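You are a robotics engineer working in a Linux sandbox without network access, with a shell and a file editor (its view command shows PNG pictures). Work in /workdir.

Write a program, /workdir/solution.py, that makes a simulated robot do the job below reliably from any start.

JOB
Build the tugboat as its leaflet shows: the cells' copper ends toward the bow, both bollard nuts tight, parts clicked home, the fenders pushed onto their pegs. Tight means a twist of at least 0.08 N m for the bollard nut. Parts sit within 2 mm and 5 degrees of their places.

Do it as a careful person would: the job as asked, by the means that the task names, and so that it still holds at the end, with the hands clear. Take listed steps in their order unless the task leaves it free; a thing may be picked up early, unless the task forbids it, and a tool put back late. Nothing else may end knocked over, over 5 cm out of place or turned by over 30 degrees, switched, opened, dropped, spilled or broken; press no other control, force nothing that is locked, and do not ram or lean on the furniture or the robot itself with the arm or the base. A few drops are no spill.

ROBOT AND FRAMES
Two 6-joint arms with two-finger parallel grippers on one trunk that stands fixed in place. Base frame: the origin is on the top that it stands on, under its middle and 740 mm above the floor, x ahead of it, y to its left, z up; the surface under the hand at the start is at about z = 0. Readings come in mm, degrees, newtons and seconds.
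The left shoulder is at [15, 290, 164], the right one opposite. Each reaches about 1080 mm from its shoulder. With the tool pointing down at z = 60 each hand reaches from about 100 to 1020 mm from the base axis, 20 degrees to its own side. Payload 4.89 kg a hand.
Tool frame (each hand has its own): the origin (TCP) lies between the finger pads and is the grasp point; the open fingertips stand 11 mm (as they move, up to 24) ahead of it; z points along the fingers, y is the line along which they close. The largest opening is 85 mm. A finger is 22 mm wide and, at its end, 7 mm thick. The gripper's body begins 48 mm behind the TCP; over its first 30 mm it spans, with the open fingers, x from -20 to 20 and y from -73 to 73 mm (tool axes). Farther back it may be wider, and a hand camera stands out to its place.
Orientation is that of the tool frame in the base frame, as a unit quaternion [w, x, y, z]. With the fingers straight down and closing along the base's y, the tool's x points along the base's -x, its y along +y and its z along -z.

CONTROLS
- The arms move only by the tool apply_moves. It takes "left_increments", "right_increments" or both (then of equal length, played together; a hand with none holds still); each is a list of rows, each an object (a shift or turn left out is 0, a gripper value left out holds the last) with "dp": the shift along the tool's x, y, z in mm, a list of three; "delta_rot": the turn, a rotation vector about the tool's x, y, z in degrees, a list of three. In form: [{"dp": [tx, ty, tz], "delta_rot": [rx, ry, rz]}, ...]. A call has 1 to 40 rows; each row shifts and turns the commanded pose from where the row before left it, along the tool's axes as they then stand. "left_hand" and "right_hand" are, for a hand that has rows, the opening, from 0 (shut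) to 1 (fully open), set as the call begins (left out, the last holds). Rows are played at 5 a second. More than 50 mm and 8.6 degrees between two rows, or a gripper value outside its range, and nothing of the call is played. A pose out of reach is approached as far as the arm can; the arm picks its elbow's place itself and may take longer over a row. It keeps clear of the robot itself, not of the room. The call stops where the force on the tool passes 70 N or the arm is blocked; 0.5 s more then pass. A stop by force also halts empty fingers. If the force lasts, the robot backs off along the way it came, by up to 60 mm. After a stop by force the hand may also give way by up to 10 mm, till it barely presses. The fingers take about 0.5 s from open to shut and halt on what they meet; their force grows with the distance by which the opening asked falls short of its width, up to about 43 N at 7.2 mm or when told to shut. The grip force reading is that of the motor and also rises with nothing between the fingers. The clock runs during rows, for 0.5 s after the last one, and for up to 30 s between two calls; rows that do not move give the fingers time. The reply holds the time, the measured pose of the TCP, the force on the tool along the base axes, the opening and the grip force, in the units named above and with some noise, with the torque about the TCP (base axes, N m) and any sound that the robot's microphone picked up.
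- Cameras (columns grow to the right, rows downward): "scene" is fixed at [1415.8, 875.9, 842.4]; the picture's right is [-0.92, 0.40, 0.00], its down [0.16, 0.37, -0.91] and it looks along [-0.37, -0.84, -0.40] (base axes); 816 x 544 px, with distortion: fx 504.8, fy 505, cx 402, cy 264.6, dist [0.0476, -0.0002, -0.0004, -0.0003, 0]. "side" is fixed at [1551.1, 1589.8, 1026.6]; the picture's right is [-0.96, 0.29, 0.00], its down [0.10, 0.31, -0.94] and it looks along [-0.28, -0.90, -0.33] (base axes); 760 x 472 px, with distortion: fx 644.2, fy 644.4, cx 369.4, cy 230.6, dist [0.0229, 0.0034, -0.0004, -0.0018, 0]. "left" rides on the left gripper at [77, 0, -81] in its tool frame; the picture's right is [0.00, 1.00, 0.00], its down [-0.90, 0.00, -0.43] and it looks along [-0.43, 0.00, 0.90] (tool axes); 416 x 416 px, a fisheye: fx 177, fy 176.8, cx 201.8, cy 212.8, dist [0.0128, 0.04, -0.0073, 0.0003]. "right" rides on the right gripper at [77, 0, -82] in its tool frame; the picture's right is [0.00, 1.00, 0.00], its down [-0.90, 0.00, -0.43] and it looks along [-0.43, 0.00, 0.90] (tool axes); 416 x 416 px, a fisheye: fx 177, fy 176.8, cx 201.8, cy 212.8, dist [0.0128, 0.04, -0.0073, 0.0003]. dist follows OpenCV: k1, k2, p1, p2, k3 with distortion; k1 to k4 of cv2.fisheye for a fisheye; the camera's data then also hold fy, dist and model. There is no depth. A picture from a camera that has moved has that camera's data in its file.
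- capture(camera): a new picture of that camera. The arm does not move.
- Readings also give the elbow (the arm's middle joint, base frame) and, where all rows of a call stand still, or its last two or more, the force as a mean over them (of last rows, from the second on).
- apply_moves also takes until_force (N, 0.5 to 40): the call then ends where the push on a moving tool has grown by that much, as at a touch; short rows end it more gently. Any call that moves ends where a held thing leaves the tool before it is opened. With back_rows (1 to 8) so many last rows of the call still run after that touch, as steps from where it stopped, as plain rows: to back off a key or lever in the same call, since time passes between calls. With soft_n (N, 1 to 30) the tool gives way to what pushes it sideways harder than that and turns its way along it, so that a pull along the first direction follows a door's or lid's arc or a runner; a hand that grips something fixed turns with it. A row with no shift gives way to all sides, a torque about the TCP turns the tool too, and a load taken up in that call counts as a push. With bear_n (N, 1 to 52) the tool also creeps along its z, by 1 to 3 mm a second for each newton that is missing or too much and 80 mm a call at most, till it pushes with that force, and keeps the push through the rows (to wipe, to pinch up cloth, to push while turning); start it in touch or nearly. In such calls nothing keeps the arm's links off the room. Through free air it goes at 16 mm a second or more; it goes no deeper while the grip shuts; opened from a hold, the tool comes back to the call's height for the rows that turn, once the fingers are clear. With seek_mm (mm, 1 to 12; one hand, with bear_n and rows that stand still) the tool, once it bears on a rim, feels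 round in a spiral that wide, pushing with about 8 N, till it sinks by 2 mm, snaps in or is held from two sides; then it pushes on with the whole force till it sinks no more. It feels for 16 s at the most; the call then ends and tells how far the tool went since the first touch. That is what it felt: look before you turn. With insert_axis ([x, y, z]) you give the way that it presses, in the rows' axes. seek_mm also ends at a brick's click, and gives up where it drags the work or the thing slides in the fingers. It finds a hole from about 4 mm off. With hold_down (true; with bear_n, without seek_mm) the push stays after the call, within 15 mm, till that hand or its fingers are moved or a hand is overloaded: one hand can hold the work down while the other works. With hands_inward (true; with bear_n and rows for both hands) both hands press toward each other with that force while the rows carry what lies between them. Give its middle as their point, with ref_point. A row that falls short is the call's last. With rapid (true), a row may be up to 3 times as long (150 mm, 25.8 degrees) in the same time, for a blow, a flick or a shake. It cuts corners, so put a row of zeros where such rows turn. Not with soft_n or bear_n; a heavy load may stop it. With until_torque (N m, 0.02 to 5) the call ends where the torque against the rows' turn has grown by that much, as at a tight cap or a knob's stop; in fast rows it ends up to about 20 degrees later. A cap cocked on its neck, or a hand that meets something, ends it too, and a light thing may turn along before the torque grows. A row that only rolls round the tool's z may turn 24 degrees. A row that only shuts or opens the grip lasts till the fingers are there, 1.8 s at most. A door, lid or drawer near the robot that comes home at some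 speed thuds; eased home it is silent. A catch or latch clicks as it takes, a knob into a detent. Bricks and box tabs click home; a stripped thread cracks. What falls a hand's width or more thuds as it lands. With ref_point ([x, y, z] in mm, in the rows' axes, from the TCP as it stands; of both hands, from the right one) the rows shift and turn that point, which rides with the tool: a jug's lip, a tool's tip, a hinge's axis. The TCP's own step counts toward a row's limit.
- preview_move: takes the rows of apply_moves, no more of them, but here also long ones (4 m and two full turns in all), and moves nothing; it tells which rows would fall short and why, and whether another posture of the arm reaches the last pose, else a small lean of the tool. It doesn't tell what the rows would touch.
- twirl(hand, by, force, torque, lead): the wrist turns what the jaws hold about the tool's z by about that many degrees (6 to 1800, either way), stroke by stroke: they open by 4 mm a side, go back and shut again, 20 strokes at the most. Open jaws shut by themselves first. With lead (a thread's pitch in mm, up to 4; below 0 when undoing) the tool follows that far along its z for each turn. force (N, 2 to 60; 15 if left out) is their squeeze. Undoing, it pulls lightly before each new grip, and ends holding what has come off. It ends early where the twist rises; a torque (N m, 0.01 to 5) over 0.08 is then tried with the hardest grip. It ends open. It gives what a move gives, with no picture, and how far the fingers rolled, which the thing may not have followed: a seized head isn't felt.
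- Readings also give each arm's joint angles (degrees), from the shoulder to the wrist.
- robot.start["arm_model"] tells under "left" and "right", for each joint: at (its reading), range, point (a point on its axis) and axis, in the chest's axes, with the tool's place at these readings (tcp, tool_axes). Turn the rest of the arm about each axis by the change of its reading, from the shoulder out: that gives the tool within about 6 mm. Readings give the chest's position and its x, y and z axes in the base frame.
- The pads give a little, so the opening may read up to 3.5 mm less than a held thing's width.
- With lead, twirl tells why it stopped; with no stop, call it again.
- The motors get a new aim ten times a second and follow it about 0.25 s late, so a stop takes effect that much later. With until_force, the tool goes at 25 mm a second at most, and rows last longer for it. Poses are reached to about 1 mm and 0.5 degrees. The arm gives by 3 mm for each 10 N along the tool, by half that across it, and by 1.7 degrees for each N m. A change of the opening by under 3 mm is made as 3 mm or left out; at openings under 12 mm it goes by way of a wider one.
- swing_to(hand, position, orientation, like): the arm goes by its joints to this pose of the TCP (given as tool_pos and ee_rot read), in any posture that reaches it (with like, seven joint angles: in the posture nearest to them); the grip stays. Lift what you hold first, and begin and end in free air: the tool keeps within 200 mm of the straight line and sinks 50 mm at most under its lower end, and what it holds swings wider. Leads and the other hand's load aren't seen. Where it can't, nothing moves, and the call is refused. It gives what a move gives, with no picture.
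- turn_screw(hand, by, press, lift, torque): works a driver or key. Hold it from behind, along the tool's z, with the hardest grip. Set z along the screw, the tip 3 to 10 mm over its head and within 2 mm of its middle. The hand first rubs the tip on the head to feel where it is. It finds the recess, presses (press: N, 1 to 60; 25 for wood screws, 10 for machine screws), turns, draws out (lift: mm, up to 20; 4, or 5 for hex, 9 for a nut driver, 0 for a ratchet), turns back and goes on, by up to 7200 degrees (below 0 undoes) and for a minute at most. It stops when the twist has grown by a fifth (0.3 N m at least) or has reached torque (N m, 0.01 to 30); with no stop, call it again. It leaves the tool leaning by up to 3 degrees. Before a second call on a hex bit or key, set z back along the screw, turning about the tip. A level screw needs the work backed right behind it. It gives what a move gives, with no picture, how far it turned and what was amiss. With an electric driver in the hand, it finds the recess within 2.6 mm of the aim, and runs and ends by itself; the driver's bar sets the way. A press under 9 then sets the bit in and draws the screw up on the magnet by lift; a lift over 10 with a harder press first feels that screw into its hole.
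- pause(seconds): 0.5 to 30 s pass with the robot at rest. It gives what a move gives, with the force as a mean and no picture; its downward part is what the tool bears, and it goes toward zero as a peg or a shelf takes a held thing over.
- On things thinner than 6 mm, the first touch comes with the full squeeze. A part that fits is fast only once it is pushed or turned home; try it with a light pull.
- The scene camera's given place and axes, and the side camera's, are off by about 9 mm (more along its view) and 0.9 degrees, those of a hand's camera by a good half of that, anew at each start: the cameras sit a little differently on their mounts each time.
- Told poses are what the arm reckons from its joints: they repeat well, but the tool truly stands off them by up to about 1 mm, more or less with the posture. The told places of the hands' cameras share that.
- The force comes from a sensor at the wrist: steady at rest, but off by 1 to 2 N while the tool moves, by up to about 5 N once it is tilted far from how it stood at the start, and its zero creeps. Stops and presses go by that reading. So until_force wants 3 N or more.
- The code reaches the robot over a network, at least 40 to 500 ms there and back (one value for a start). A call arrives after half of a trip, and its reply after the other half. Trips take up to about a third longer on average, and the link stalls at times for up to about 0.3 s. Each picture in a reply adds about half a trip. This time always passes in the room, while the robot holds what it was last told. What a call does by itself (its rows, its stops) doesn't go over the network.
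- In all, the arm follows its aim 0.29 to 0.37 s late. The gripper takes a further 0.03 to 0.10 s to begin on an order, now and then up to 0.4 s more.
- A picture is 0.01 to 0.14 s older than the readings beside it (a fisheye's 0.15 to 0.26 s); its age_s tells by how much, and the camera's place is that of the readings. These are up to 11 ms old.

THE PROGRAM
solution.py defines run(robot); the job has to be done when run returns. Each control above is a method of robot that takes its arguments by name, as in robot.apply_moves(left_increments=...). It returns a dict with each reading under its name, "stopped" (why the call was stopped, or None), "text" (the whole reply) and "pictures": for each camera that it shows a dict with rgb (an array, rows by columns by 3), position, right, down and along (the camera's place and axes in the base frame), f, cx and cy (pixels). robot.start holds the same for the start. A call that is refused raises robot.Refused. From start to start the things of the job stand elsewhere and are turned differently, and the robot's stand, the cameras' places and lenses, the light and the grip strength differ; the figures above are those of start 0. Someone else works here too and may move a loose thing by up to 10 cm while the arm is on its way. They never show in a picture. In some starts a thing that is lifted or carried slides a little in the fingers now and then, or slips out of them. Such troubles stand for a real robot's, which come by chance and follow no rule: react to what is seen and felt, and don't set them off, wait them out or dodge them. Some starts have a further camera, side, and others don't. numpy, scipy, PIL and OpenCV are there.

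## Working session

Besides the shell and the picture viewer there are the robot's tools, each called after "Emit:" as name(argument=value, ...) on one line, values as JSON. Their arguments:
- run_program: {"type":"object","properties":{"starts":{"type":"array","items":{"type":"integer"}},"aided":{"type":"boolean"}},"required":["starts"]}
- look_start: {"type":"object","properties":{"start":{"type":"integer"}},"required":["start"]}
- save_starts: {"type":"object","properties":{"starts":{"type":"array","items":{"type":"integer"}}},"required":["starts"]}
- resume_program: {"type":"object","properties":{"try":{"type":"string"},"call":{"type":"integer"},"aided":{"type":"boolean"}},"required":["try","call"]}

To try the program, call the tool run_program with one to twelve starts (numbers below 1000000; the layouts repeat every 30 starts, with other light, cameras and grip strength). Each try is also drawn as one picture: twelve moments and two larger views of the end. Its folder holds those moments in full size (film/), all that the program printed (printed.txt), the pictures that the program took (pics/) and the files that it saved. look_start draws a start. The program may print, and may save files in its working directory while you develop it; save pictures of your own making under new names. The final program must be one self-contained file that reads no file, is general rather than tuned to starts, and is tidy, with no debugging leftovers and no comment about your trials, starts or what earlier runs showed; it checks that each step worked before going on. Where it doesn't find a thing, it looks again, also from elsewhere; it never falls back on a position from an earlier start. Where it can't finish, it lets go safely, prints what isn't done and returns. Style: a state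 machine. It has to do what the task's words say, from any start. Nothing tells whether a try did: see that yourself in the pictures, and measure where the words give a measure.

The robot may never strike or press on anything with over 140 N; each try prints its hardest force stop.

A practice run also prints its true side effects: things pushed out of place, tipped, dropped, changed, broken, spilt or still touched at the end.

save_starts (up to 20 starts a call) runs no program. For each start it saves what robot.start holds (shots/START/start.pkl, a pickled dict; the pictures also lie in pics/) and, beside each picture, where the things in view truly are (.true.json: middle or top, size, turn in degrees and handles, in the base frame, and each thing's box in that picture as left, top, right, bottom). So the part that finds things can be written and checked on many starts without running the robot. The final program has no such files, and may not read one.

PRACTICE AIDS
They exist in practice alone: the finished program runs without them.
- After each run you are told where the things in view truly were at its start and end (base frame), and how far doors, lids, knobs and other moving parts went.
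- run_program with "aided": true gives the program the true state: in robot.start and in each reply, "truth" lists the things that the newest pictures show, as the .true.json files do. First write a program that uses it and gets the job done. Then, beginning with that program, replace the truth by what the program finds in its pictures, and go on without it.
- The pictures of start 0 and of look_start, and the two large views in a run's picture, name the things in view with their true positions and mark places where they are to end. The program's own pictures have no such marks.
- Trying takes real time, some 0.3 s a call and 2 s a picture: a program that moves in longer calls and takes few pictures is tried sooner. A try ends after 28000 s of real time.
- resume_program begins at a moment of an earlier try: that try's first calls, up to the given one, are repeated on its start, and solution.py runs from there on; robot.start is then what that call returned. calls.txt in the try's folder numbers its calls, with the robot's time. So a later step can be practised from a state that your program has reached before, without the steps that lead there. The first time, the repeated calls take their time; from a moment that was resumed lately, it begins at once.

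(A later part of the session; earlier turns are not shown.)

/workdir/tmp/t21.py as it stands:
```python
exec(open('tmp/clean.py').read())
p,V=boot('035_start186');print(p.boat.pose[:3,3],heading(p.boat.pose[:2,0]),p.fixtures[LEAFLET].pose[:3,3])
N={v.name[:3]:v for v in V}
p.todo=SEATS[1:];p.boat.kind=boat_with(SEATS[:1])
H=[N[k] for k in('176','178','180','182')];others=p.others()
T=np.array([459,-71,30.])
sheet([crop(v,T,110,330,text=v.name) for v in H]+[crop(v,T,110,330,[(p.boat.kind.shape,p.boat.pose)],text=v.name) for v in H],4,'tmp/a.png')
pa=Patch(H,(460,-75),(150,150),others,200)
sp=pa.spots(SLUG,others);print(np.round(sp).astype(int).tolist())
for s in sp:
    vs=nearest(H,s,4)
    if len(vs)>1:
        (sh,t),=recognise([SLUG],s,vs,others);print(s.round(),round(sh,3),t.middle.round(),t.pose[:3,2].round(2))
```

View /workdir/tmp/a.png

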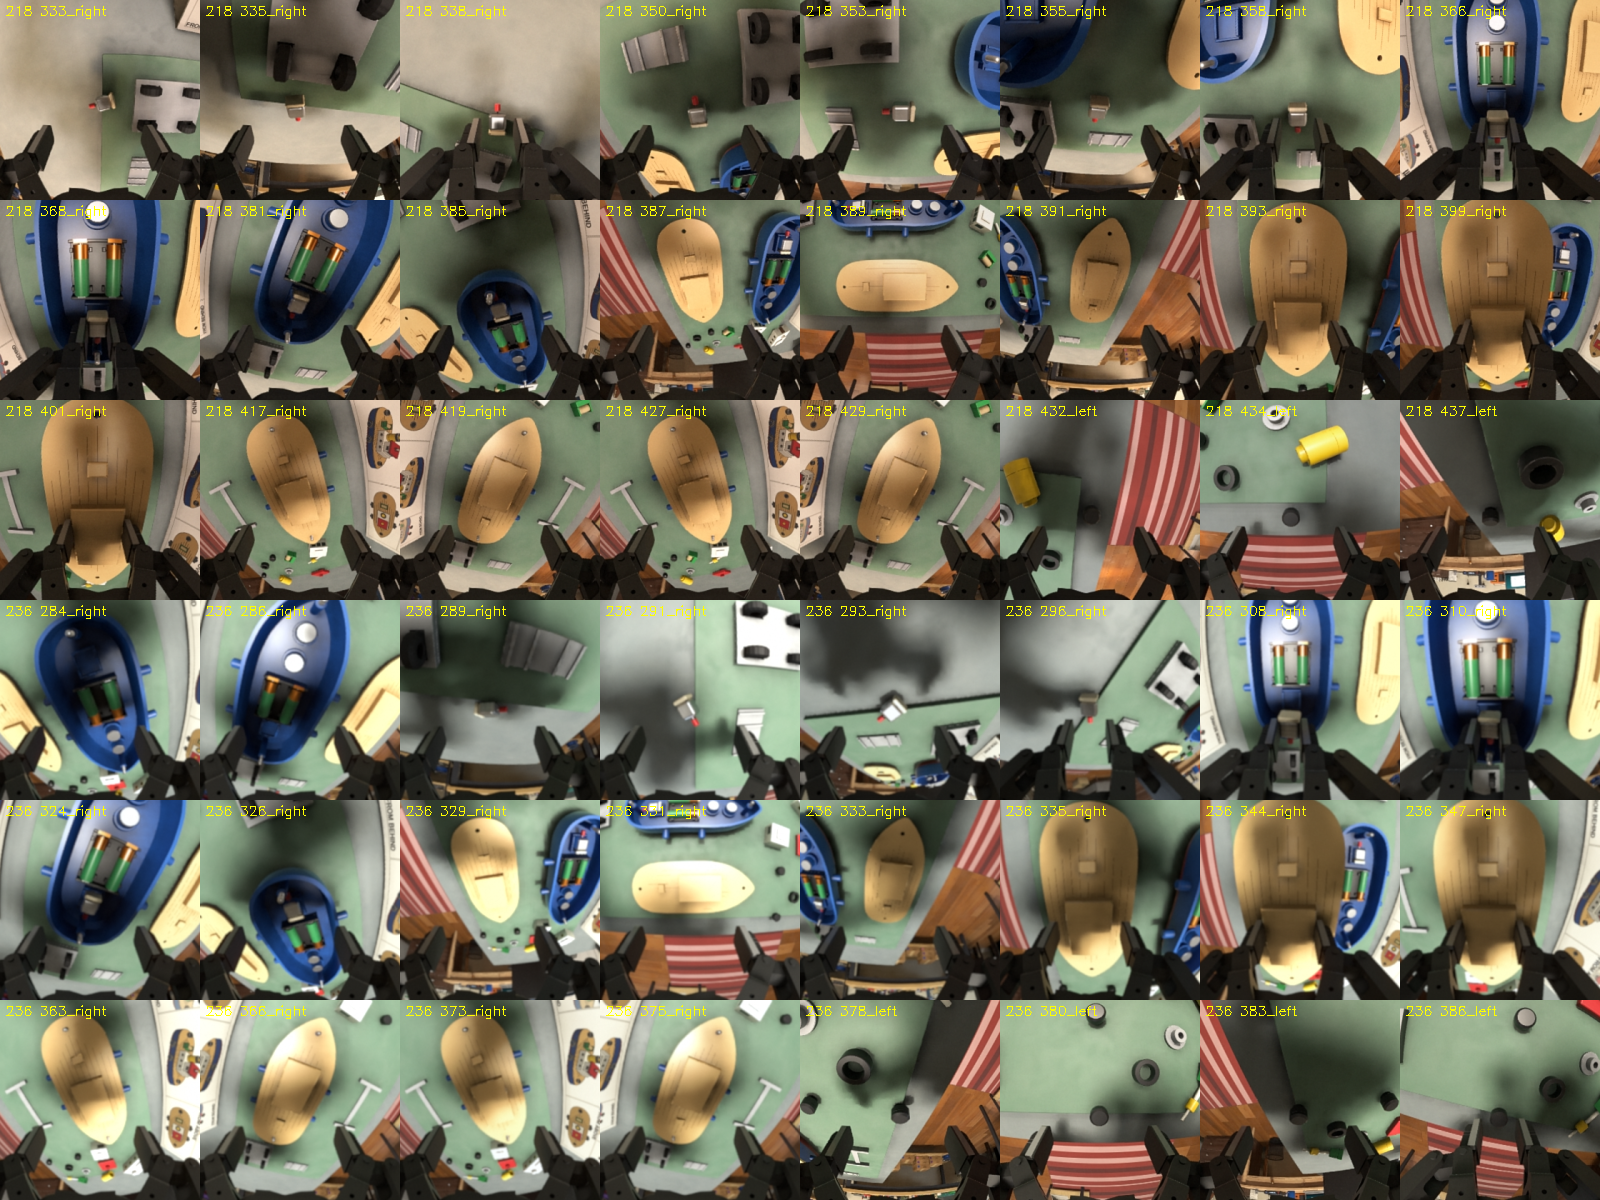

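```bash
cd /workdir && cp -r src tmp/src_035 && export OMP_NUM_THREADS=1 OPENBLAS_NUM_THREADS=1 && sed -n 296,360p src/80_states.py; cat tmp/lib.py; time timeout 500 python tmp/t21.py
```

```text
            self.doubted = part.middle
            return self.examine
        if share > part.kind.sure:
            part.pose, tool = pose, pose @ grasp.tool

        aboard = ground(part.middle[None], [self.boat.placed])[0] > 0
        self.fumbles += 1
        self.settle(hand, shift(*way * (above - 5) / way[2]) @ tool, 0.6)
        if self.feel(hand, tool, 6) and np.linalg.norm((hand.pose - tool)[:3, 3]) > 3:
            self.bumps += [] if aboard else [part.middle]
            raise Trouble(f"the fingers met something over the {part.kind.name}")
        self.settle(hand, tool, 0.6)
        self.still(hand, 2, 0)
        if not -(7 if part.kind is FENDER else 4) < hand.opening - grasp.width < 2.5:
            self.still(hand, 2, grasp.opening)
            raise Trouble(f"the fingers did not close well on the {part.kind.name}")
        held = inverse(grasp.tool)
        middle = carry(held, shape.middle)
        miss = inverse(hand.pose) @ tool
        step = np.r_[carry(miss, middle) - middle, spin(miss)] * (1, 0, 1, 0, 1, 0)
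        self.hold(hand, Thing(part.kind, nudge(held, step, middle)), grasp)
        self.loose.remove(part)
        self.fumbles = 0
        if not (aboard or self.origin):
            self.origin = part
        if aboard and self.is_fast(hand):
            return self.leave_in_boat
        self.lift(hand, 25)
        return self.lay_down if doubtful and aboard else self.route

    def is_fast(self, hand):
        """Lift a part a little off the boat. If the boat comes along, set both down again."""
        start, shape, others = hand.pose, self.boat.kind.shape, self.others(self.boat)
        self.lift(hand, 12)
        view = self.snap(hand)
        view.carried.append((hand.load.kind.shape, hand.pose @ hand.load.pose))
        (stays, most), (comes, _) = (
            scores(shape, climb(shape, pose, [view], (2, 2, 0, 0, 0, 1), others), [view], others=others)
            for pose in (self.boat.pose, hand.pose @ inverse(start) @ self.boat.pose))
        fast = comes[0] > stays[0] + 0.1 * most
        self.report = stays[0] / most, comes[0] / most  # DEV
        if fast:
            self.go(hand, hand.line(hand.pose, start, 4))
        return fast

    def leave_in_boat(self):
        """Let go of a part that is fast in the boat. If that is in its seat, go on from there."""
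        self.pushed = self.hand, self.hand.load
        self.part = self.let_go(self.hand)
        self.proud, aside = self.misfit(self.part)
        if aside > 8:
            self.loose.append(self.part)
            raise Trouble(f"the {self.part.kind.name} sticks in the boat")
        self.fitted = inverse(self.boat.pose) @ shift(*self.proud * self.way) @ self.part.pose
        return self.judge

    def clear_part(self):
        """Nudge a part that is hemmed in out to where the fingers have room."""
        self.hand, tool, stroke = hand, _, _ = self.nudging(self.part)
        self.setbacks += 1
        self.shunned.append((hand, tool))
        self.park(self.other(hand))
        self.travel(hand, raised(tool, 18), 0)
        self.settle(hand, raised(tool, 10), 0.6)
        self.feel(hand, tool, 3)
import sys,pickle,glob,os,time
SRC=sorted(glob.glob('/workdir/src/*.py'))
exec(compile(''.join(open(f).read() for f in SRC),'solution','exec'))
from PIL import Image
np.set_printoptions(suppress=True,precision=2,linewidth=160)
def sheet(ims,cols,path):
    ims=list(ims)
    while len(ims)%cols: ims.append(np.zeros_like(ims[0]))
    Image.fromarray(np.vstack([np.hstack(ims[i:i+cols]) for i in range(0,len(ims),cols)])).save(path)
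def load(pat,cam):
    V=[]
    for f in sorted(glob.glob(pat)):
        p=pickle.load(open(f,'rb'));T=shift(*p['tool'][0]);T[:3,:3]=p['tool'][1]
        v=View(p,cam,T,p['width']);v.name=f;v.truth=p.get('truth');V.append(v)
    return V
def crop(v,Tg,span,n,items=(),g=1.0,text=None):
    Tg=np.array(Tg,float);a=unit(Tg-v.eye);r=v.pose[:3,0]-a*(a@v.pose[:3,0])
    r=unit(r);d=np.cross(a,r);s=span/n
    jj,ii=np.meshgrid(np.arange(n)-n/2,np.arange(n)-n/2)
    uv=v.pixels(Tg+jj[...,None]*r*s+ii[...,None]*d*s).astype(np.float32)
    im=cv2.remap(v.rgb,uv,None,cv2.INTER_CUBIC);im=(255*(im/255)**g).astype(np.uint8).copy()
    for sh,T in items:
        o=Outline(sh,T,v);W=o.points-v.eye
        W=W*((np.linalg.norm(Tg-v.eye))/(W@a))[:,None]+v.eye-Tg
        for (x,y),c in zip(np.column_stack([W@r,W@d])/s+n/2,o.contrast):
            if abs(x)<3000 and abs(y)<3000: cv2.circle(im,(int(x*8),int(y*8)),7,(255,0,255) if c else (0,255,255),-1,cv2.LINE_AA,3)
    if text: cv2.putText(im,text,(2,12),0,0.42,(255,255,0),1,cv2.LINE_AA)
    return im
def overlay(v,items,k=2):
    im=cv2.resize(v.rgb,None,fx=k,fy=k,interpolation=cv2.INTER_CUBIC)
    for sh,T in items:
        o=Outline(sh,T,v)
        for (x,y),c in zip((o.uv+.5)*k-.5,o.contrast): cv2.circle(im,(int(x*8),int(y*8)),5,(255,0,255) if c else (0,255,255),-1,cv2.LINE_AA,3)
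    return im
def named(truth,n): return [t for t in truth if n in t['name']]
def run_views(d,pat='*'):
    fs=sorted(glob.glob(f'runs/{d}/v*.pkl'));cam={}
    for h in 'lr':
        g=[f for f in fs if os.path.basename(f)[5]==h]
        if g: st=pickle.load(open(g[-1],'rb'))['state'];cam[h]=Camera(st['mount'],st['cast'])
    V=[]
    for f in sorted(glob.glob(f'runs/{d}/v{pat}.pkl')):
        v=load(f,cam[os.path.basename(f)[5]])[0];v.state=pickle.load(open(f,'rb'))['state'];v.name=os.path.basename(f)[:-4];V.append(v)
    return V
KN={k.name:k for k in [k for g in ALIKE for k in g]+[WORKMAT,BENCHTOP,LEAFLET]}
class R: start=pickle.load(open('/workdir/shots/0/start.pkl','rb'))
def reorder(st):
    if 'order' in st: SEATS.sort(key=lambda s:st['order'].index(s.name))
def builder(st):
    if isinstance(st,str): st=pickle.load(open(st,'rb'))
    reorder(st);p=Builder(R);p.todo=SEATS[st['done']:];p.boat=Thing(boat_with(SEATS[:st['done']]),st['boat']);p.fixtures={KN[k]:Thing(KN[k],x) for k,x in st['fix'].items()};p.loose=[Thing(KN[k],x) for k,x in st['loose']];p.fitted=st.get('fitted');return p
def which(p,h,T):
    po=h.posture(T)
    if po is None: return 'no posture'
    b=po[1];g=from_board(carry(inverse(p.fixtures[LEAFLET].pose),b[:,:3]))-b[:,3];k=g.argmin()
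    return f'roll {po[0]:.0f} gap {g[k]:.0f} ball {k} {b[k].round()} armgap {p.arm_gap(h,T,0.1):.0f}'
[ 458.39 -109.77    9.21] 90.06473963267284 [ 334.61 -100.77    0.  ]
[[514, -123, 9], [481, -3, 9], [514, -141, 9], [514, -171, 9], [514, -105, 9], [511, -72, 9], [508, -51, 9], [499, -30, 9], [511, -189, 9], [556, -156, 9], [556, -174, 9], [580, -15, 9], [568, -36, 9], [430, -12, 9], [523, -87, 9], [559, -192, 9], [562, -60, 9], [559, -138, 9], [502, 27, 9], [562, -81, 9], [466, -132, 21], [568, -210, 9], [469, -114, 21], [460, -72, 15]]
[ 514. -123.    9.] 0.053 [ 518. -138.   19.] [-0.02  1.    0.  ]
[481.  -3.   9.] -0.0 [486.   4.  21.] [ 0.02 -0.01  1.  ]
[ 514. -141.    9.] 0.039 [ 518. -138.   19.] [-0.02  1.   -0.  ]
[ 514. -171.    9.] -0.0 [ 516. -171.   19.] [ 0.01  1.   -0.  ]
[ 514. -105.    9.] -0.0 [ 516. -103.   13.] [-0.   -0.01  1.  ]
[511. -72.   9.] 0.012 [517. -80.  19.] [-0.04  1.   -0.  ]
[508. -51.   9.] -0.0 [506. -60.  11.] [-0.01  0.1   0.99]
[499. -30.   9.] -0.0 [505. -48.   6.] [-0.79  0.6   0.13]
[ 511. -189.    9.] -0.0 [ 516. -179.   19.] [-0.06  1.   -0.  ]
[ 556. -156.    9.] -0.0 [ 552. -158.   19.] [-0.05  1.    0.  ]
[ 556. -174.    9.] -0.0 [ 552. -165.   19.] [-0.04  1.    0.  ]
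[580. -15.   9.] -0.0 [569. -21.  19.] [ 0.49  0.87 -0.  ]
[568. -36.   9.] -0.0 [568. -24.  19.] [0.47 0.88 0.01]
[430. -12.   9.] -0.0 [433. -14.   7.] [ 0.05 -0.03  1.  ]
[523. -87.   9.] -0.0 [517. -82.  15.] [-0.04  1.    0.  ]
[ 559. -192.    9.] -0.0 [ 553. -180.   19.] [-0.07  1.    0.  ]
[562. -60.   9.] -0.0 [559. -49.  19.] [0.31 0.95 0.  ]
[ 559. -138.    9.] -0.0 [ 552. -154.   19.] [-0.    1.   -0.01]
[502.  27.   9.] -0.0 [499.  19.  20.] [-0.01  0.    1.  ]
[562. -81.   9.] -0.0 [556. -61.  19.] [0.09 1.   0.  ]
[ 466. -132.   21.] 0.033 [ 469. -124.   32.] [-0.04  1.   -0.01]
[ 568. -210.    9.] -0.0 [ 553. -183.   19.] [-0.1   0.99 -0.  ]
[ 469. -114.   21.] 0.041 [ 466. -122.   33.] [-0. -0.  1.]
[460. -72.  15.] -0.0 [460. -73.  29.] [-0.23  0.94  0.26]
real	0m9.789s
user	0m9.255s
sys	0m0.232s
```

```bash
cd /workdir && cat src/30_view.py
```

```text
# ---------------------------------------------------------------------------------------------
# Pictures, and fitting shapes to them
# ---------------------------------------------------------------------------------------------

# How the paints look under neutral light. A colour is given by its redness, its yellowness and its
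# brightness against the surroundings; a paint by streaks: share, both ends, spread of tint and light.
LOOKS = {
    MAT: [(0.85, (-0.14, 0.09, -0.05), (-0.16, 0.09, 0.05), 0.018, 0.12),
          (0.15, (-0.09, 0.16, -0.1), (-0.2, 0.08, -0.3), 0.03, 0.25)],
    BENCH: [(0.7, (-0.01, 0.04, -0.05), (-0.02, 0.02, 0.08), 0.017, 0.12),
            (0.3, (-0.02, 0, -0.05), (0.08, 0.17, 0), 0.025, 0.18)],
    WHITE: [(0.5, (0, 0.05, 0.2), (0, 0, 0.9), 0.025, 0.2),
            (0.5, (0.06, 0.12, 0.3), (-0.05, 0.12, -0.3), 0.03, 0.2)],
    BLACK: [(0.6, (0.06, 0.07, -1.1), (0.02, 0.03, -0.5), 0.025, 0.35),
            (0.3, (-0.07, 0.08, -1.4), (-0.03, 0.07, -0.3), 0.08, 0.2),
            (0.15, (0.03, 0.05, -0.4), (0, 0.02, 0.5), 0.025, 0.3)],
    YELLOW: [(0.8, (0, 0.35, 0.3), (0.32, 1.11, -0.2), 0.045, 0.32),
             (0.2, (-0.02, 0.08, 0.6), (0, 0.35, 0.3), 0.04, 0.3)],
    RED: [(1, (0.33, 0.22, -0.1), (1.37, 0.66, -0.12), 0.04, 0.3)],
    GREEN: [(1, (-0.3, 0.15, -0.09), (-0.75, 0.22, -0.35), 0.055, 0.3)],
    COPPER: [(1, (0.08, 0.28, -0.1), (0.64, 0.92, -0.36), 0.057, 0.33)],
    TAN: [(0.3, (0, 0, 0.55), (0, 0.2, 0.25), 0.03, 0.2),
          (0.7, (-0.04, 0.17, 0.2), (0.35, 0.6, -0.05), 0.03, 0.25)],
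    STEEL: [(0.4, (0, 0, 0.9), (0.05, 0.1, 0), 0.03, 0.25),
            (0.6, (-0.19, 0.09, -0.65), (0.03, 0.05, -0.2), 0.035, 0.25)],
    BLUE: [(1, (-0.03, -0.2, 0.3), (-0.5, -1.17, -0.54), 0.045, 0.35)],
    CREAM: [(1, (-0.01, 0.04, 0.7), (0.02, 0.22, -0.3), 0.04, 0.2)],
    GREY: [(1, (0.01, 0.02, 0.6), (0.02, 0.04, -0.2), 0.025, 0.25)],
    WOOD: [(1, (0.2, 0.2, 0.1), (0.9, 0.7, -0.2), 0.15, 0.35)],
}
MAT_TINT = np.array([0.95, 1.11, 0.94])
COLOUR_AXES = (np.linspace(-1.5, 2.0, 141), np.linspace(-1.6, 1.3, 88), np.linspace(-1.8, 1.2, 16))


def streak(colours, start, end, tint, light):
    """The density, at these colours, of a paint that lies between two colours."""
    spread = np.array([tint, tint, light])
    way, off = np.subtract(end, start) / spread, (colours - start) / spread
    off = off - np.clip(off @ way / (way @ way), 0, 1)[:, None] * way
    return (1 + (off ** 2).sum(1) / 6) ** -4.5 / spread.prod() / (1 + np.linalg.norm(way) / 2.7)


@functools.lru_cache(maxsize=None)
def densities():
    """For each paint, how common each colour is on it."""
    grid = np.stack(np.meshgrid(*COLOUR_AXES, indexing="ij"), -1).reshape(-1, 3)
    table = np.full((NOTHING + 1, len(grid)), 0.02, np.float32)
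    for paint, streaks in LOOKS.items():
        table[paint] += sum(share * streak(grid, *rest) for share, *rest in streaks)
    table[ANY], table[NOTHING] = table[WHITE:ANY].max(0), table[:ANY].mean(0)
    return table


def sample(image, uv):
    """Bilinear values of an image at any array of pixel places."""
    flat = np.asarray(uv, np.float32).reshape(-1, 2)
    count = len(flat)
    rows = np.resize(flat, (count // 1024 + 1, 1024, 2)) if count else np.zeros((1, 1, 2), np.float32)
    values = cv2.remap(image, rows, None, cv2.INTER_LINEAR, borderMode=cv2.BORDER_REPLICATE)
    return values.reshape(-1, *image.shape[2:])[:count].reshape(*np.shape(uv)[:-1], *image.shape[2:])


def sureness(strength):
    return strength ** 2 / (strength ** 2 + 0.07 ** 2)


@dataclass(eq=False)
class Camera:
    """What has been learnt about a hand camera: how it sits on its mount, and its colour cast."""
    mount: np.ndarray = field(default_factory=lambda: np.eye(4))
    cast: np.ndarray = field(default_factory=lambda: np.ones(3))


class View:
    """A picture from a hand camera, with the place it was taken from."""

    FIELD = 63.0
    WAYS = 8

    def __init__(self, picture, camera, tool, opening):
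        self.rgb = np.asarray(picture["rgb"], np.uint8)
        self.focal = np.array([picture["f"], picture["fy"]])
        self.centre = np.array([picture["cx"], picture["cy"]])
        self.bend = np.array(picture["dist"], float)
        self.told = shift(*picture["position"])
        axes = np.column_stack([picture[key] for key in ("right", "down", "along")])
        self.told[:3, :3] = Rotation.from_matrix(axes).as_matrix()
        self.camera, self.tool, self.opening = camera, tool, round(min(opening, WIDEST))
        self.smooth = cv2.GaussianBlur(self.rgb.astype(np.float32), (0, 0), 0.6)
        self.level = cv2.GaussianBlur(self.smooth.mean(2), (0, 0), 2.0) + 25
        self.carried = [(gripper(self.opening, 0.5), tool)]
        self.layers, self.drawn = {}, None

    @property
    def pose(self):
        return self.told @ self.camera.mount

    @property
    def eye(self):
        return self.pose[:3, 3]

    def _bent(self, theta):
        k, t2 = self.bend, theta * theta
        return theta * (1 + t2 * (k[0] + t2 * (k[1] + t2 * (k[2] + t2 * k[3]))))

    def pixels(self, points):
        pose = self.pose
        local = (points - pose[:3, 3]) @ pose[:3, :3]
        out = np.maximum(np.hypot(local[..., 0], local[..., 1]), 1e-9)
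        scale = self._bent(np.minimum(np.arctan2(out, local[..., 2]), 1.6)) / out
        return local[..., :2] * scale[..., None] * self.focal + self.centre

    def flow(self, points):
        """The pixels of points, and how these move with each axis of space."""
        uv = self.pixels(points + np.vstack([np.zeros(3), 0.2 * np.eye(3)])[:, None])
        return uv[0], ((uv[1:] - uv[0]) / 0.2).transpose(1, 2, 0)

    def shows(self, points):
        """Which points lie in the lens's field and are not behind the gripper."""
        pose = self.pose
        inside = unit(points - pose[:3, 3]) @ pose[:3, 2] > np.cos(np.radians(self.FIELD))
        inside[inside] = ~hidden(points[inside], pose[:3, 3], *self.carried[0])
        return inside

    def features(self):
        """Redness, yellowness and brightness against the surroundings, for each pixel."""
        whiteness = np.clip((self.smooth.min(2, keepdims=True) - 215) / 35, 0, 1)
        rgb = self.smooth / (self.camera.cast.astype(np.float32) ** (1 - whiteness))
        grey = rgb.mean(2) + 8
        small = cv2.resize(np.minimum(grey, 255).astype(np.uint8), None, fx=0.25, fy=0.25)
        around = cv2.resize(cv2.medianBlur(small, 21), grey.shape[::-1])
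        brightness = np.log(grey / np.maximum(around, 8)) + 0.35 * whiteness[..., 0] ** 2
        red, green, blue = rgb.transpose(2, 0, 1)
        return (red - green) / grey, ((red + green) / 2 - blue) / grey, brightness

    def colours(self):
        """Each pixel's column in the table of densities."""
        index = 0
        for values, axis in zip(self.features(), COLOUR_AXES):
            cell = np.clip(np.rint((values - axis[0]) / (axis[1] - axis[0])), 0, len(axis) - 1)
            index = index * len(axis) + cell.astype(np.int32)
        return index.ravel()

    def ridges(self):
        """For each of a few directions and each pixel, how surely an edge is crossed there."""
        du, dv = (cv2.Sobel(self.smooth, cv2.CV_32F, *d, scale=0.125) for d in ((1, 0), (0, 1)))
        uu, uv, vv = ((a * b).sum(2) for a, b in ((du, du), (du, dv), (dv, dv)))
        maps = []
        for c, s in circle((0, 0), 1, 2 * self.WAYS)[:self.WAYS].astype(np.float32):
            over = np.maximum(c * c * uu + 2 * c * s * uv + s * s * vv, 0)
            steep = np.sqrt(over) - 0.8 * np.sqrt(np.maximum(uu + vv - over, 0))
            maps.append((255 * sureness(np.maximum(steep, 0) / self.level)).astype(np.uint8).ravel())
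        return np.array(maps)

    def rays(self):
        """The directions, in the camera's frame, of every other pixel of every other row."""
        v, u = np.mgrid[:self.level.shape[0]:2, :self.level.shape[1]:2] + 0.5
        flat = (np.column_stack([u.ravel(), v.ravel()]) - self.centre) / self.focal
        thetas = np.linspace(0, 1.5, 100)
        theta = np.interp(np.linalg.norm(flat, axis=1), self._bent(thetas), thetas)[:, None]
        return np.hstack([unit(flat) * np.sin(theta), np.cos(theta)]).astype(np.float32)

    def backdrop(self, others):
        """For each pixel, how far off the known (shape, pose) pairs are, and their paint."""
        others = [*others, *self.carried]
        keys = [(shape, (inverse(pose) @ self.pose).tobytes()) for shape, pose in others]
        if self.drawn is None or self.drawn[0] != keys:
            depths, paints = np.full(len(self.rays), np.inf, np.float32), np.full(len(self.rays), NOTHING, np.uint8)
            for key, (shape, pose) in zip(keys, others):
                if key not in self.layers:
                    depth, paint = sight(np.zeros(3), self.rays, [(shape, inverse(self.pose) @ pose)])
                    met = np.flatnonzero(np.isfinite(depth)).astype(np.int32)
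                    self.layers[key] = met, depth[met].astype(np.float32), paint[met].astype(np.uint8)
                met, depth, paint = self.layers[key]
                first = depth < depths[met]
                depths[met[first]], paints[met[first]] = depth[first], paint[first]
            rows, columns = self.level.shape
            self.drawn = keys, *(a.reshape(rows // 2, columns // 2).repeat(2, 0).repeat(2, 1).ravel()
                                 for a in (depths, paints))
        return self.drawn[1:]

    def sees(self, points, others):
        """Which points are shown and not behind any of the known things."""
        depths = self.backdrop(others)[0][self.cells(self.pixels(points))]
        return self.shows(points) & (depths > np.linalg.norm(points - self.eye, axis=1) - 4)

    def odds(self, paints, cells, others):
        """How much the pixels speak for these paints rather than for what is known to be there."""
        table, colours = densities(), self.colours[cells]
        otherwise = 0.7 * table[self.backdrop(others)[1][cells], colours] + 0.3 * table[NOTHING, colours]
        return np.log(np.minimum(table[paints, colours] / otherwise, 12) + 0.1)

    def bare(self, others):
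        """Which pixels should show nothing but plain mat or bench."""
        paints = self.backdrop(others)[1].reshape(self.level.shape)
        return ((cv2.morphologyEx(paints, cv2.MORPH_GRADIENT, np.ones((7, 7))) == 0) & (paints <= BENCH)).ravel()

    def cells(self, uv):
        """Flat indices of the nearest pixels."""
        rows, columns = self.level.shape
        whole = (uv + 0.5).astype(np.int32)
        return np.clip(whole[..., 1], 0, rows - 1) * columns + np.clip(whole[..., 0], 0, columns - 1)

    def find_edges(self, uv, across, reach):
        """How far along its normal the picture's edge lies from each pixel, and how sure that is."""
        steps = np.arange(-reach - 1.5, reach + 1.6, 0.5)
        places = uv[:, None] + across[:, None] * steps[:, None]
        beside = np.column_stack([across[:, 1], -across[:, 0]])[:, None]
        left, middle, right = (sample(self.smooth, places + k * beside) for k in (-1, 0, 1))
        profile = (left + 2 * middle + right) / 4
        over = np.linalg.norm(profile[:, 4:] - profile[:, :-4], axis=-1) / 2
        steep = np.maximum(over - 0.3 * np.linalg.norm(right - left, axis=-1)[:, 2:-2], 0)
        peak = (steep[:, 1:-1] >= steep[:, :-2]) & (steep[:, 1:-1] > steep[:, 2:])
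        strength = steep[:, 1:-1] / sample(self.level, uv)[:, None]
        merit = peak * np.sqrt(strength) * np.exp(-0.5 * (steps[3:-3] / (0.7 * reach)) ** 2)
        best, rows = merit.argmax(1), np.arange(len(uv))
        before, at, after = (steep[rows, best + k] for k in range(3))
        fine = 0.5 * (before - after) / np.minimum(before - 2 * at + after, -1e-6)
        return steps[best + 3] + 0.5 * np.clip(fine, -1, 1), peak[rows, best] * sureness(strength[rows, best])


def sight(eye, rays, others):
    """How far each ray goes before it meets one of some (shape, pose) pairs, and the paint there."""
    depths, paints = np.full(len(rays), np.inf), np.full(len(rays), NOTHING)
    for shape, pose in others:
        middle = carry(pose, shape.middle) - eye
        near = np.flatnonzero(middle @ middle - np.maximum(rays @ middle, 0) ** 2 < shape.radius ** 2)
        if len(near):
            depth, paint = shape.cast(carry(inverse(pose), eye), rays[near] @ pose[:3, :3])
            first = depth < depths[near]
            depths[near[first]], paints[near[first]] = depth[first], paint[first]
    return depths, paints


def hidden(points, eye, shape, pose):
    return sight(eye, unit(points - eye), [(shape, pose)])[0] < np.linalg.norm(points - eye, axis=1) - 1.5


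class Outline:
    """The edge points of a placed shape that a view shows."""

    def __init__(self, shape, pose, view, others=()):
        eye = carry(inverse(pose), view.eye)
        points, ways = shape.edges(eye)
        beside = np.cross(ways, unit(points - eye))
        both_sides = points + 0.45 * unit(beside) * np.array([1, -1])[:, None, None]
        depth, paints = (a.reshape(2, -1) for a in shape.cast(eye, unit(both_sides.reshape(-1, 3) - eye)))
        seen = depth.max(0) > np.linalg.norm(points - eye, axis=1) - 0.7
        seen &= np.linalg.norm(beside, axis=1) > 0.25
        seen[seen] = view.sees(carry(pose, points[seen]), others)
        self.index = np.flatnonzero(seen)
        self.points = carry(pose, points[seen])
        self.uv, self.flow = view.flow(self.points)
        way = np.einsum("nij,nj->ni", self.flow, ways[seen] @ pose[:3, :3].T)
        self.length = np.linalg.norm(way, axis=1) * shape.spacing
        self.across = unit(way[:, ::-1] * (1, -1))
        self.contrast = paints[0, seen] != paints[1, seen]

    def equations(self, view, reach, about):
        """Rows, pixel errors and weights that tie a small motion about a point to the picture."""
        error, sure = view.find_edges(self.uv, self.across, reach)
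        gradient = np.einsum("ni,nij->nj", self.across, self.flow)
        rows = np.hstack([gradient, np.radians(np.cross(self.points - about, gradient))])
        return rows, error, sure * np.where(self.contrast, 1.0, 0.35) / (1 + (error / (0.3 * reach)) ** 2)


def displaced(uv, flow, levers, steps):
    """The pixels of points after each of many small motions."""
    motion = np.concatenate([flow, np.radians(np.cross(levers[:, None], flow))], axis=2)
    moves = steps.astype(np.float32) @ motion.reshape(-1, 6).T.astype(np.float32)
    return uv.astype(np.float32) + moves.reshape(len(steps), -1, 2)


def scores(shape, pose, views, steps=np.zeros((1, 6)), others=()):
    """How well the pictures bear out a shape after each small step, and the most they could."""
    about = carry(pose, shape.middle)
    total, most = np.zeros(len(steps)), 0.0
    for view in views:
        edge = Outline(shape, pose, view, others)
        cells = view.cells(displaced(edge.uv, edge.flow, edge.points - about, steps))
        way = np.rint(np.arctan2(edge.across[:, 1], edge.across[:, 0]) / np.pi * view.WAYS).astype(int)
        weight, bar = edge.length * np.where(edge.contrast, 1, 0.5), np.where(edge.contrast, 0.4, 0.25)
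        total += (view.ridges[way % view.WAYS, cells] / np.float32(255) - bar) @ weight
        most += (1 - bar) @ weight

        eye = carry(inverse(pose), view.eye)
        skin = shape.skin[((eye - shape.skin[:, :3]) * shape.skin[:, 3:6]).sum(1) > 0]
        thinning = 1 + len(skin) // 400
        skin = skin[::thinning]
        points = carry(pose, skin[:, :3])
        seen = view.sees(points, others) & ~hidden(points, view.eye, shape, pose) & (skin[:, 7] != ANY)
        skin, points = skin[seen], points[seen]
        uv, flow = view.flow(points)
        normals = skin[:, 3:6] @ pose[:3, :3].T
        pixels = np.abs((np.cross(flow[:, 0], flow[:, 1]) * normals).sum(1)) * skin[:, 6] * thinning
        cells = view.cells(displaced(uv, flow, points - about, steps))
        pixels *= min(0.1, 0.3 * edge.length.sum() / (pixels.sum() + 1))
        paints, behind = skin[:, 7].astype(int), view.backdrop(others)[1][view.cells(uv)]
        total += view.odds(paints, cells, others) @ pixels
        most += np.select([behind == paints, (behind == BENCH) & (paints == STEEL)], [0, 0.6], 2) @ pixels
    return total, most


def blotchiness(shape, pose, views, middle, reach, others):
    """How uneven the pictures' colours are within each face of a placed shape, and in the ground round it."""
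    disc = np.array([uv for uv in itertools.product(np.linspace(-reach, reach, 64), repeat=2) if np.hypot(*uv) < reach])
    total = 0.0
    for view in views:
        sideways = unit(np.cross(middle - view.eye, view.pose[:3, 1]))
        points = middle + disc @ np.array([sideways, np.cross(unit(middle - view.eye), sideways)])
        points = points[view.shows(points)]
        uv, eye, rays = view.pixels(points), carry(inverse(pose), view.eye), unit(points - view.eye) @ pose[:3, :3]
        behind, labels = (layer[view.cells(uv)] for layer in view.backdrop(others))
        depths, labels = shape.cast(eye, rays)[0], labels.astype(int)
        met = depths < behind + 4
        labels[met] = NOTHING + 1 + shape.faces(eye + rays[met] * depths[met, None])
        colours = np.log(sample(view.smooth, uv) + 15)
        colours += 6 * (colours - colours.mean(1, keepdims=True))
        means = np.column_stack([np.bincount(labels, channel) / np.bincount(labels).clip(1) for channel in colours.T])
        total += np.log(np.linalg.norm(colours - means[labels], axis=1).sum() + 1)
    return total


def fit(shape, pose, views, slack, others=(), reaches=(2.5, 2, 1.5), axes=np.eye(3)):
    """Draw a pose onto the pictures' edges. Slack is how far it may go along and about the axes."""
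    frame = np.kron(np.eye(2), axes)
    prior = frame @ np.diag(3 / np.square(slack)) @ frame.T
    gone = np.zeros(6)
    for reach in reaches:
        about = carry(pose, shape.middle)
        normal, pull = prior.copy(), -prior @ gone
        for view in views:
            rows, error, weight = Outline(shape, pose, view, others).equations(view, reach, about)
            normal += (rows.T * weight) @ rows
            pull += rows.T @ (weight * error)
        step = np.linalg.solve(normal, pull)
        pose, gone = nudge(pose, step, about), gone + step
    return pose


def climb(shape, pose, views, spread, others=(), rounds=5, cost=None, axes=np.eye(3)):
    """Search round a pose, ever more finely, for the one that the pictures bear out best."""
    dice = np.random.default_rng(0)
    for level in range(rounds):
        throws = dice.normal(size=(400, 6)) * (dice.random((400, 6)) < 0.7) * np.sign(spread)
        throws[0] = 0
        steps = (throws * spread * 0.65 ** level) @ np.kron(np.eye(2), axes.T)
        total, most = scores(shape, pose, views, steps, others)
        if cost:
            total = total - most * cost(pose, steps)
        best = np.argsort(-total)[:8]
        alike = best[(np.abs(throws[best] - throws[best[0]]) <= 1.5).all(1)]
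        pose = nudge(pose, steps[alike].mean(0), carry(pose, shape.middle))
    return pose


def calibrate(shape, pose, views):
    """Correct a camera's mount from its views of a standing thing, and return that thing's pose."""
    camera, about = views[0].camera, carry(pose, shape.middle)
    slack = np.array([20, 20, 0.3, 0.02, 0.02, 10, 6, 6, 6, 1, 1, 1])
    marks = shape.corners[::20]
    seen = [climb(shape, pose, [view], [8, 8, 5, 1, 1, 1.5], rounds=7) for view in views]
    pixels = np.array([view.pixels(carry(place, marks)) for view, place in zip(views, seen)])

    def misses(step):
        camera.mount = nudge(np.eye(4), step[6:], np.zeros(3))
        points = carry(nudge(pose, step[:6], about), marks)
        return np.append(np.array([view.pixels(points) for view in views]) - pixels, step / slack)

    gone = least_squares(misses, np.zeros(12), loss="soft_l1", x_scale=slack).x
    misses(gone)
    pose = nudge(pose, gone[:6], about)
    prior = np.diag(3 / slack ** 2)
    for reach in (4, 3, 2.5, 2, 2, 1.5, 1.5):
        about = carry(pose, shape.middle)
        normal, pull = prior.copy(), -prior @ gone
        for view in views:
            rows, error, weight = Outline(shape, pose, view).equations(view, reach, about)
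            from_eye = rows[:, 3:] + np.radians(np.cross(about - view.eye, rows[:, :3]))
            rows = np.hstack([rows, -rows[:, :3] @ view.pose[:3, :3], -from_eye @ view.pose[:3, :3]])
            normal += (rows.T * weight) @ rows
            pull += rows.T @ (weight * error)
        step = np.linalg.solve(normal, pull)
        pose, gone = nudge(pose, step[:6], about), gone + step
        camera.mount = camera.mount @ nudge(np.eye(4), step[6:], np.zeros(3))
    return pose
```

View /workdir/tmp/a.png

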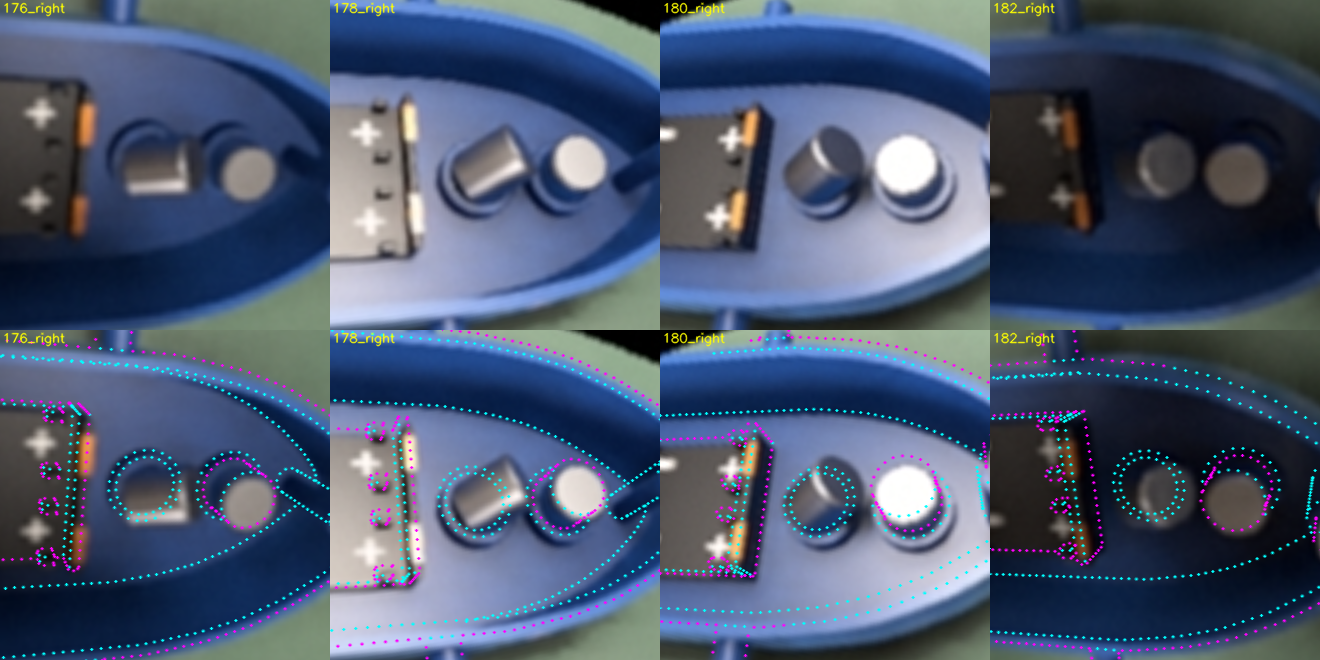

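```bash
cd /workdir && sed -n 1,110p src/20_kit.py; sed -n 270,297p src/80_states.py; cat tmp/regress.py; grep -n "last_seen" src/*.py
```

```text
# ---------------------------------------------------------------------------------------------
# The shapes of the hand and the kit. The boat's x points to the bow, its y to port.
# ---------------------------------------------------------------------------------------------

WIDEST = 85.0
MAT_TOP = 9.0
MAT_HALF = np.array([155.0, 320.0])
DECK_LINE = np.array([
    (-120, 3), (-118.5, 10), (-115.5, 19.7), (-110.5, 29), (-103.5, 36.4), (-94.5, 41.5),
    (-83.5, 45.4), (-69.5, 47.4), (-50, 48), (30, 47.6), (50.5, 44.6), (65.5, 40.5), (80.5, 33.8),
    (95.5, 24.3), (107.5, 13.9), (114, 6.5), (116.5, 1.5)])
FLOOR, RIM, DECK_TOP = 6.0, 42.0, 46.0
STUDS = (94.0, -102.0)
PEGS, PEG_LEVEL, PEG_END = (15.0, -45.0), 27.0, 62.0


def tip_lead(opening):
    """How far the fingertips stand ahead of the TCP at an opening."""
    return np.sqrt(57.5 ** 2 - (opening / 2 - 5.7) ** 2) - 33


@functools.lru_cache(maxsize=None)
def gripper(opening, margin=0.0):
    """The hand in the tool's frame, at a whole number of mm of opening."""
    tip, pad, m = tip_lead(opening), opening / 2, margin
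    finger = [(pad - m, tip + m), (pad + 7.5 + m, tip + m), (pad + 11.5 + m, tip - 10),
              (pad + 12 + m, tip - 38), (pad - m, tip - 38)]
    links = [(pad + 1 - m, tip - 38), (pad + 13 + m, tip - 36), (pad + 33 + m, tip - 45),
             (70, -94), (7, -94), (7, -76)]
    solids = [box(BLACK, both(21 + m), both(38 + m), (-104, -48 + m)),
              rod(BLACK, 39 + m, (-205, -96)),
              box(BLACK, (-55, -28), both(19), (-122, -80))]
    for side in (1, -1):
        solids += [prism(BLACK, np.array(finger) * (side, 1), *both(11 + m), axis=0),
                   prism(BLACK, np.array(links) * (side, 1), *both(20 + m), axis=0)]
    if not margin:
        camera = [(36, -128), (36, -116), (62, -92), (86, -81), (102, -107), (76, -120)]
        solids.append(prism(BLACK, camera, -16, 16, axis=1))
    return Shape(solids, 4.0)


def deck_outline(stern=0.0, bow=0.0, side=0.0):
    """The boat's outline, drawn in by so much at its stern, bow and sides."""
    x, y = np.vstack([DECK_LINE, DECK_LINE[::-1] * (1, -1)]).T
    return np.column_stack([x * (1 - np.where(x < 0, stern, bow) / 120), y * (1 - side / 48)])


def wall(paint, loops, shown):
    """A closed wall through loops of (outline, level); the first so many loops show as edges."""
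    loops = [np.insert(outline, 2, level, axis=1) for outline, level in loops]
    pieces = [[loop[[k - 1, k]] for loop in loops] for k in range(len(loops[0]))]
    return [Solid(paint, np.vstack(piece), piece[:shown]) for piece in pieces]


def hull_solids(decked):
    outer, inner, floor = deck_outline(), deck_outline(4, 6, 4), deck_outline(10.6, 10.6, 8.1)
    solids = [rod(STEEL, 2.5, (RIM, 58), (x, 0)) for x in STUDS]
    solids += [rod(BLUE, 5, span, (x, PEG_LEVEL), axis=1)
               for x in PEGS for span in ((44, PEG_END), (-PEG_END, -44))]
    if decked:
        corners = [np.insert(outer, 2, RIM, axis=1), np.insert(floor, 2, 0, axis=1)]
        return solids + [Solid(BLUE, np.vstack(corners))]
    solids += wall(BLUE, [(outer, RIM), (inner, RIM), (floor, FLOOR + 0.1),
                          ((outer + 2 * floor) / 3, FLOOR)], 3)
    solids += [Solid(BLUE, prism(BLUE, floor, 0, FLOOR).corners)]
    solids += [rod(BLUE, 5, (FLOOR, RIM), (x, 0)) for x in STUDS]
    for x in (34, 66):
        rings = [circle((x, 0), radius, 12) for radius in (10.6, 13.1)]
        solids += wall(BLUE, [(ring, level) for level in (13, FLOOR) for ring in rings], 2)
    solids += [box(BLUE, x, y, (FLOOR, 16.5)) for x, y in (
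        ((-83.3, -81), both(13)), ((-55.3, -53), both(13)),
        ((-83.3, -53), (10.7, 13)), ((-83.3, -53), (-13, -10.7)))]
    solids += [box(BLACK, x, both(26), (FLOOR, top))
               for x, top in (((-46.6, -43.9), 22.8), ((-43.9, 7.6), 12.2), ((7.6, 10.7), 22.8))]
    return solids + [box(ANY, (x - 2.4, x + 2.4), (y - 1.5, y + 1.5), (12.2, 18.8))
                     for x in (-37, 1) for y in (-24, -6, 6, 24)]


def mat_shape():
    """The mat, seen from the middle of its top, with the rests that are fixed on it."""
    solids = [box(MAT, *map(both, MAT_HALF), (-MAT_TOP, 0)),
              box(GREY, (-122, -48), (-276, -176), (0, 4)),
              box(GREY, (5, 75), (-268, -232), (0, 4)),
              rod(GREY, 14, (0, 4), (65, 268)), rod(GREY, 8, (4, 13.5), (65, 268)),
              rod(ANY, 3.5, (4, 13.6), (65, 268)),
              box(GREY, (84, 96), both(51), (0, 3))]
    solids += [box(GREY, x, (-276, -176), (4, 10)) for x in ((-122, -115.5), (-102.5, -67.5), (-54.5, -48))]
    solids += [Solid(GREY, box(GREY, (-122, -48), y, (4, 10)).corners)
               for y in ((-276, -270.5), (-241.5, -210.5), (-181.5, -176))]
    solids += [box(GREY, (x - 1.3, x + 1.3), (-268, -232), (4, 6.5)) for x in (9, 26, 54, 71)]
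    solids += [box(GREY, (60, 120), (y - 4, y + 4), (0, 10)) for y in (-55, 55)]
    return Shape(solids, 5.0)


def octagon(a, b, cut):
    quarter = np.array([(a, b - cut), (a - cut, b)])
    half = np.vstack([quarter, quarter[::-1] * (-1, 1)])
    return np.vstack([half, -half])


@dataclass(eq=False)
class Kind:
    """A sort of part.

    Its z is up on the boat; a round one is the same all round that axis. `downs` are the directions
    of its frame that may point down where it lies. A grip is a point between the fingers, the axis
    along which they close and the width there. `twins` are the turns that leave it the same.
    """
    name: str
        if not found:
            return self.choose
        self.part = found[0]
        return self.examine

    def pick(self):
        part, others = self.part, self.others(self.part)
        plan = self.choose_grasp(part, self.seat) if self.fumbles < 3 else None
        if plan is None:
            self.fumbles = 0
            return self.make_room if self.slide_needed() else self.clear_part
        self.hand, grasp, part.pose = hand, _, _ = plan
        shape, tool = part.kind.shape, part.pose @ grasp.tool
        self.attempt = hand, tool
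        way = way_in(tool)
        tips = carry(tool, gripper(grasp.opening).corners)[:, 2].min()
        above = carry(part.pose, shape.corners)[:, 2].max() + 10 - tips
        self.park(self.other(hand))
        self.travel(hand, shift(*way * above / way[2]) @ tool, grasp.opening)

        view = self.snap(hand)
        pose, turned = (fit(shape, guess, [view], (1, 1, 0.02, 0.01, 0.01, 1.5), others)
                        for guess in (part.pose, end_for_end(part.kind, part.pose)))
        share, rival = (rate(part.kind, guess, [view], others)[1] for guess in (pose, turned))
        doubtful = share < part.kind.sure or rival > share + 0.02 and not part.kind.round
        if doubtful and not self.doubts(part, 2) and view.sees(part.middle[None], others)[0]:
            self.doubted = part.middle
            return self.examine
# regress.py KINDS RUNS..: replay examine on stored views, compare with the truth
exec(open('tmp/lib.py').read())
import re
kinds=sys.argv[1].split(',')
for d in sys.argv[2:]:
    d=os.path.basename(d);L=open(f'runs/{d}/trace.txt').read().split('\n')
    for line in L:
        m=re.match(r'  examine>pick v(\d+) cpu\d+ ([a-z ]+) \[([^\]]*)\] up (\[[^\]]*\])',line)
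        if not m or m[2] not in kinds: continue
        i=int(m[1]);at=np.array(m[3].split(),float);up=np.array(eval(m[4]));V=[]
        for k in range(i,i+3):
            if glob.glob(f'runs/{d}/v{k:03d}_*examine.pkl'): V+=run_views(d,f'{k:03d}*')
        if len(V)<2: continue
        p=builder(V[0].state);c=[t for t in p.loose if t.kind.name==m[2]]
        if not c: continue
        p.close_ups=lambda *a,**kw:V;p.hand=p.right;p.part=min(c,key=lambda t:np.linalg.norm(t.middle-at))
        t0=time.process_time();nx=p.examine();t=p.part
        tr=[x for x in V[0].truth or [] if x['name'].endswith(m[2])];x=min(tr,key=lambda x:np.linalg.norm(x['centre']-at)) if tr else None
        same=np.linalg.norm(t.middle-at)<1.5 and abs(abs(t.pose[2,2])-abs(up[2]))<0.1 and (t.pose[2,2]*up[2]>-0.1 or t.kind.twins and t.kind.name!='roof')
        print('ok ' if same and nx.__name__=='pick' else 'DIFF',d,i,m[2],nx.__name__,'cpu%.0f'%(time.process_time()-t0),'share %.2f'%rate(t.kind,t.pose,V,p.others(t))[1],*([] if same else [at,up,'->',t.middle.round(1),t.pose[2,:3].round(2),'true',x and (x['centre'],x['tilt'])]),flush=True)
src/50_arm.py:113:        self.clicked, self.last_seen = False, None
src/50_arm.py:127:                self.last_seen = carry(hand.pose, load.middle)
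src/80_states.py:234:            self.last_seen, self.doubted = part.middle, self.part.middle
src/80_states.py:265:        hand, others = self.handy(self.last_seen), self.others()
src/80_states.py:266:        views = self.look(hand, [((self.last_seen[0] + dx, self.last_seen[1] + dy, 0), 0, 0, (77, 0, 135))
src/80_states.py:268:        found = search({self.seat.kind: 1}, Patch(views, self.last_seen[:2], (150, 150), others, 200), others)
```

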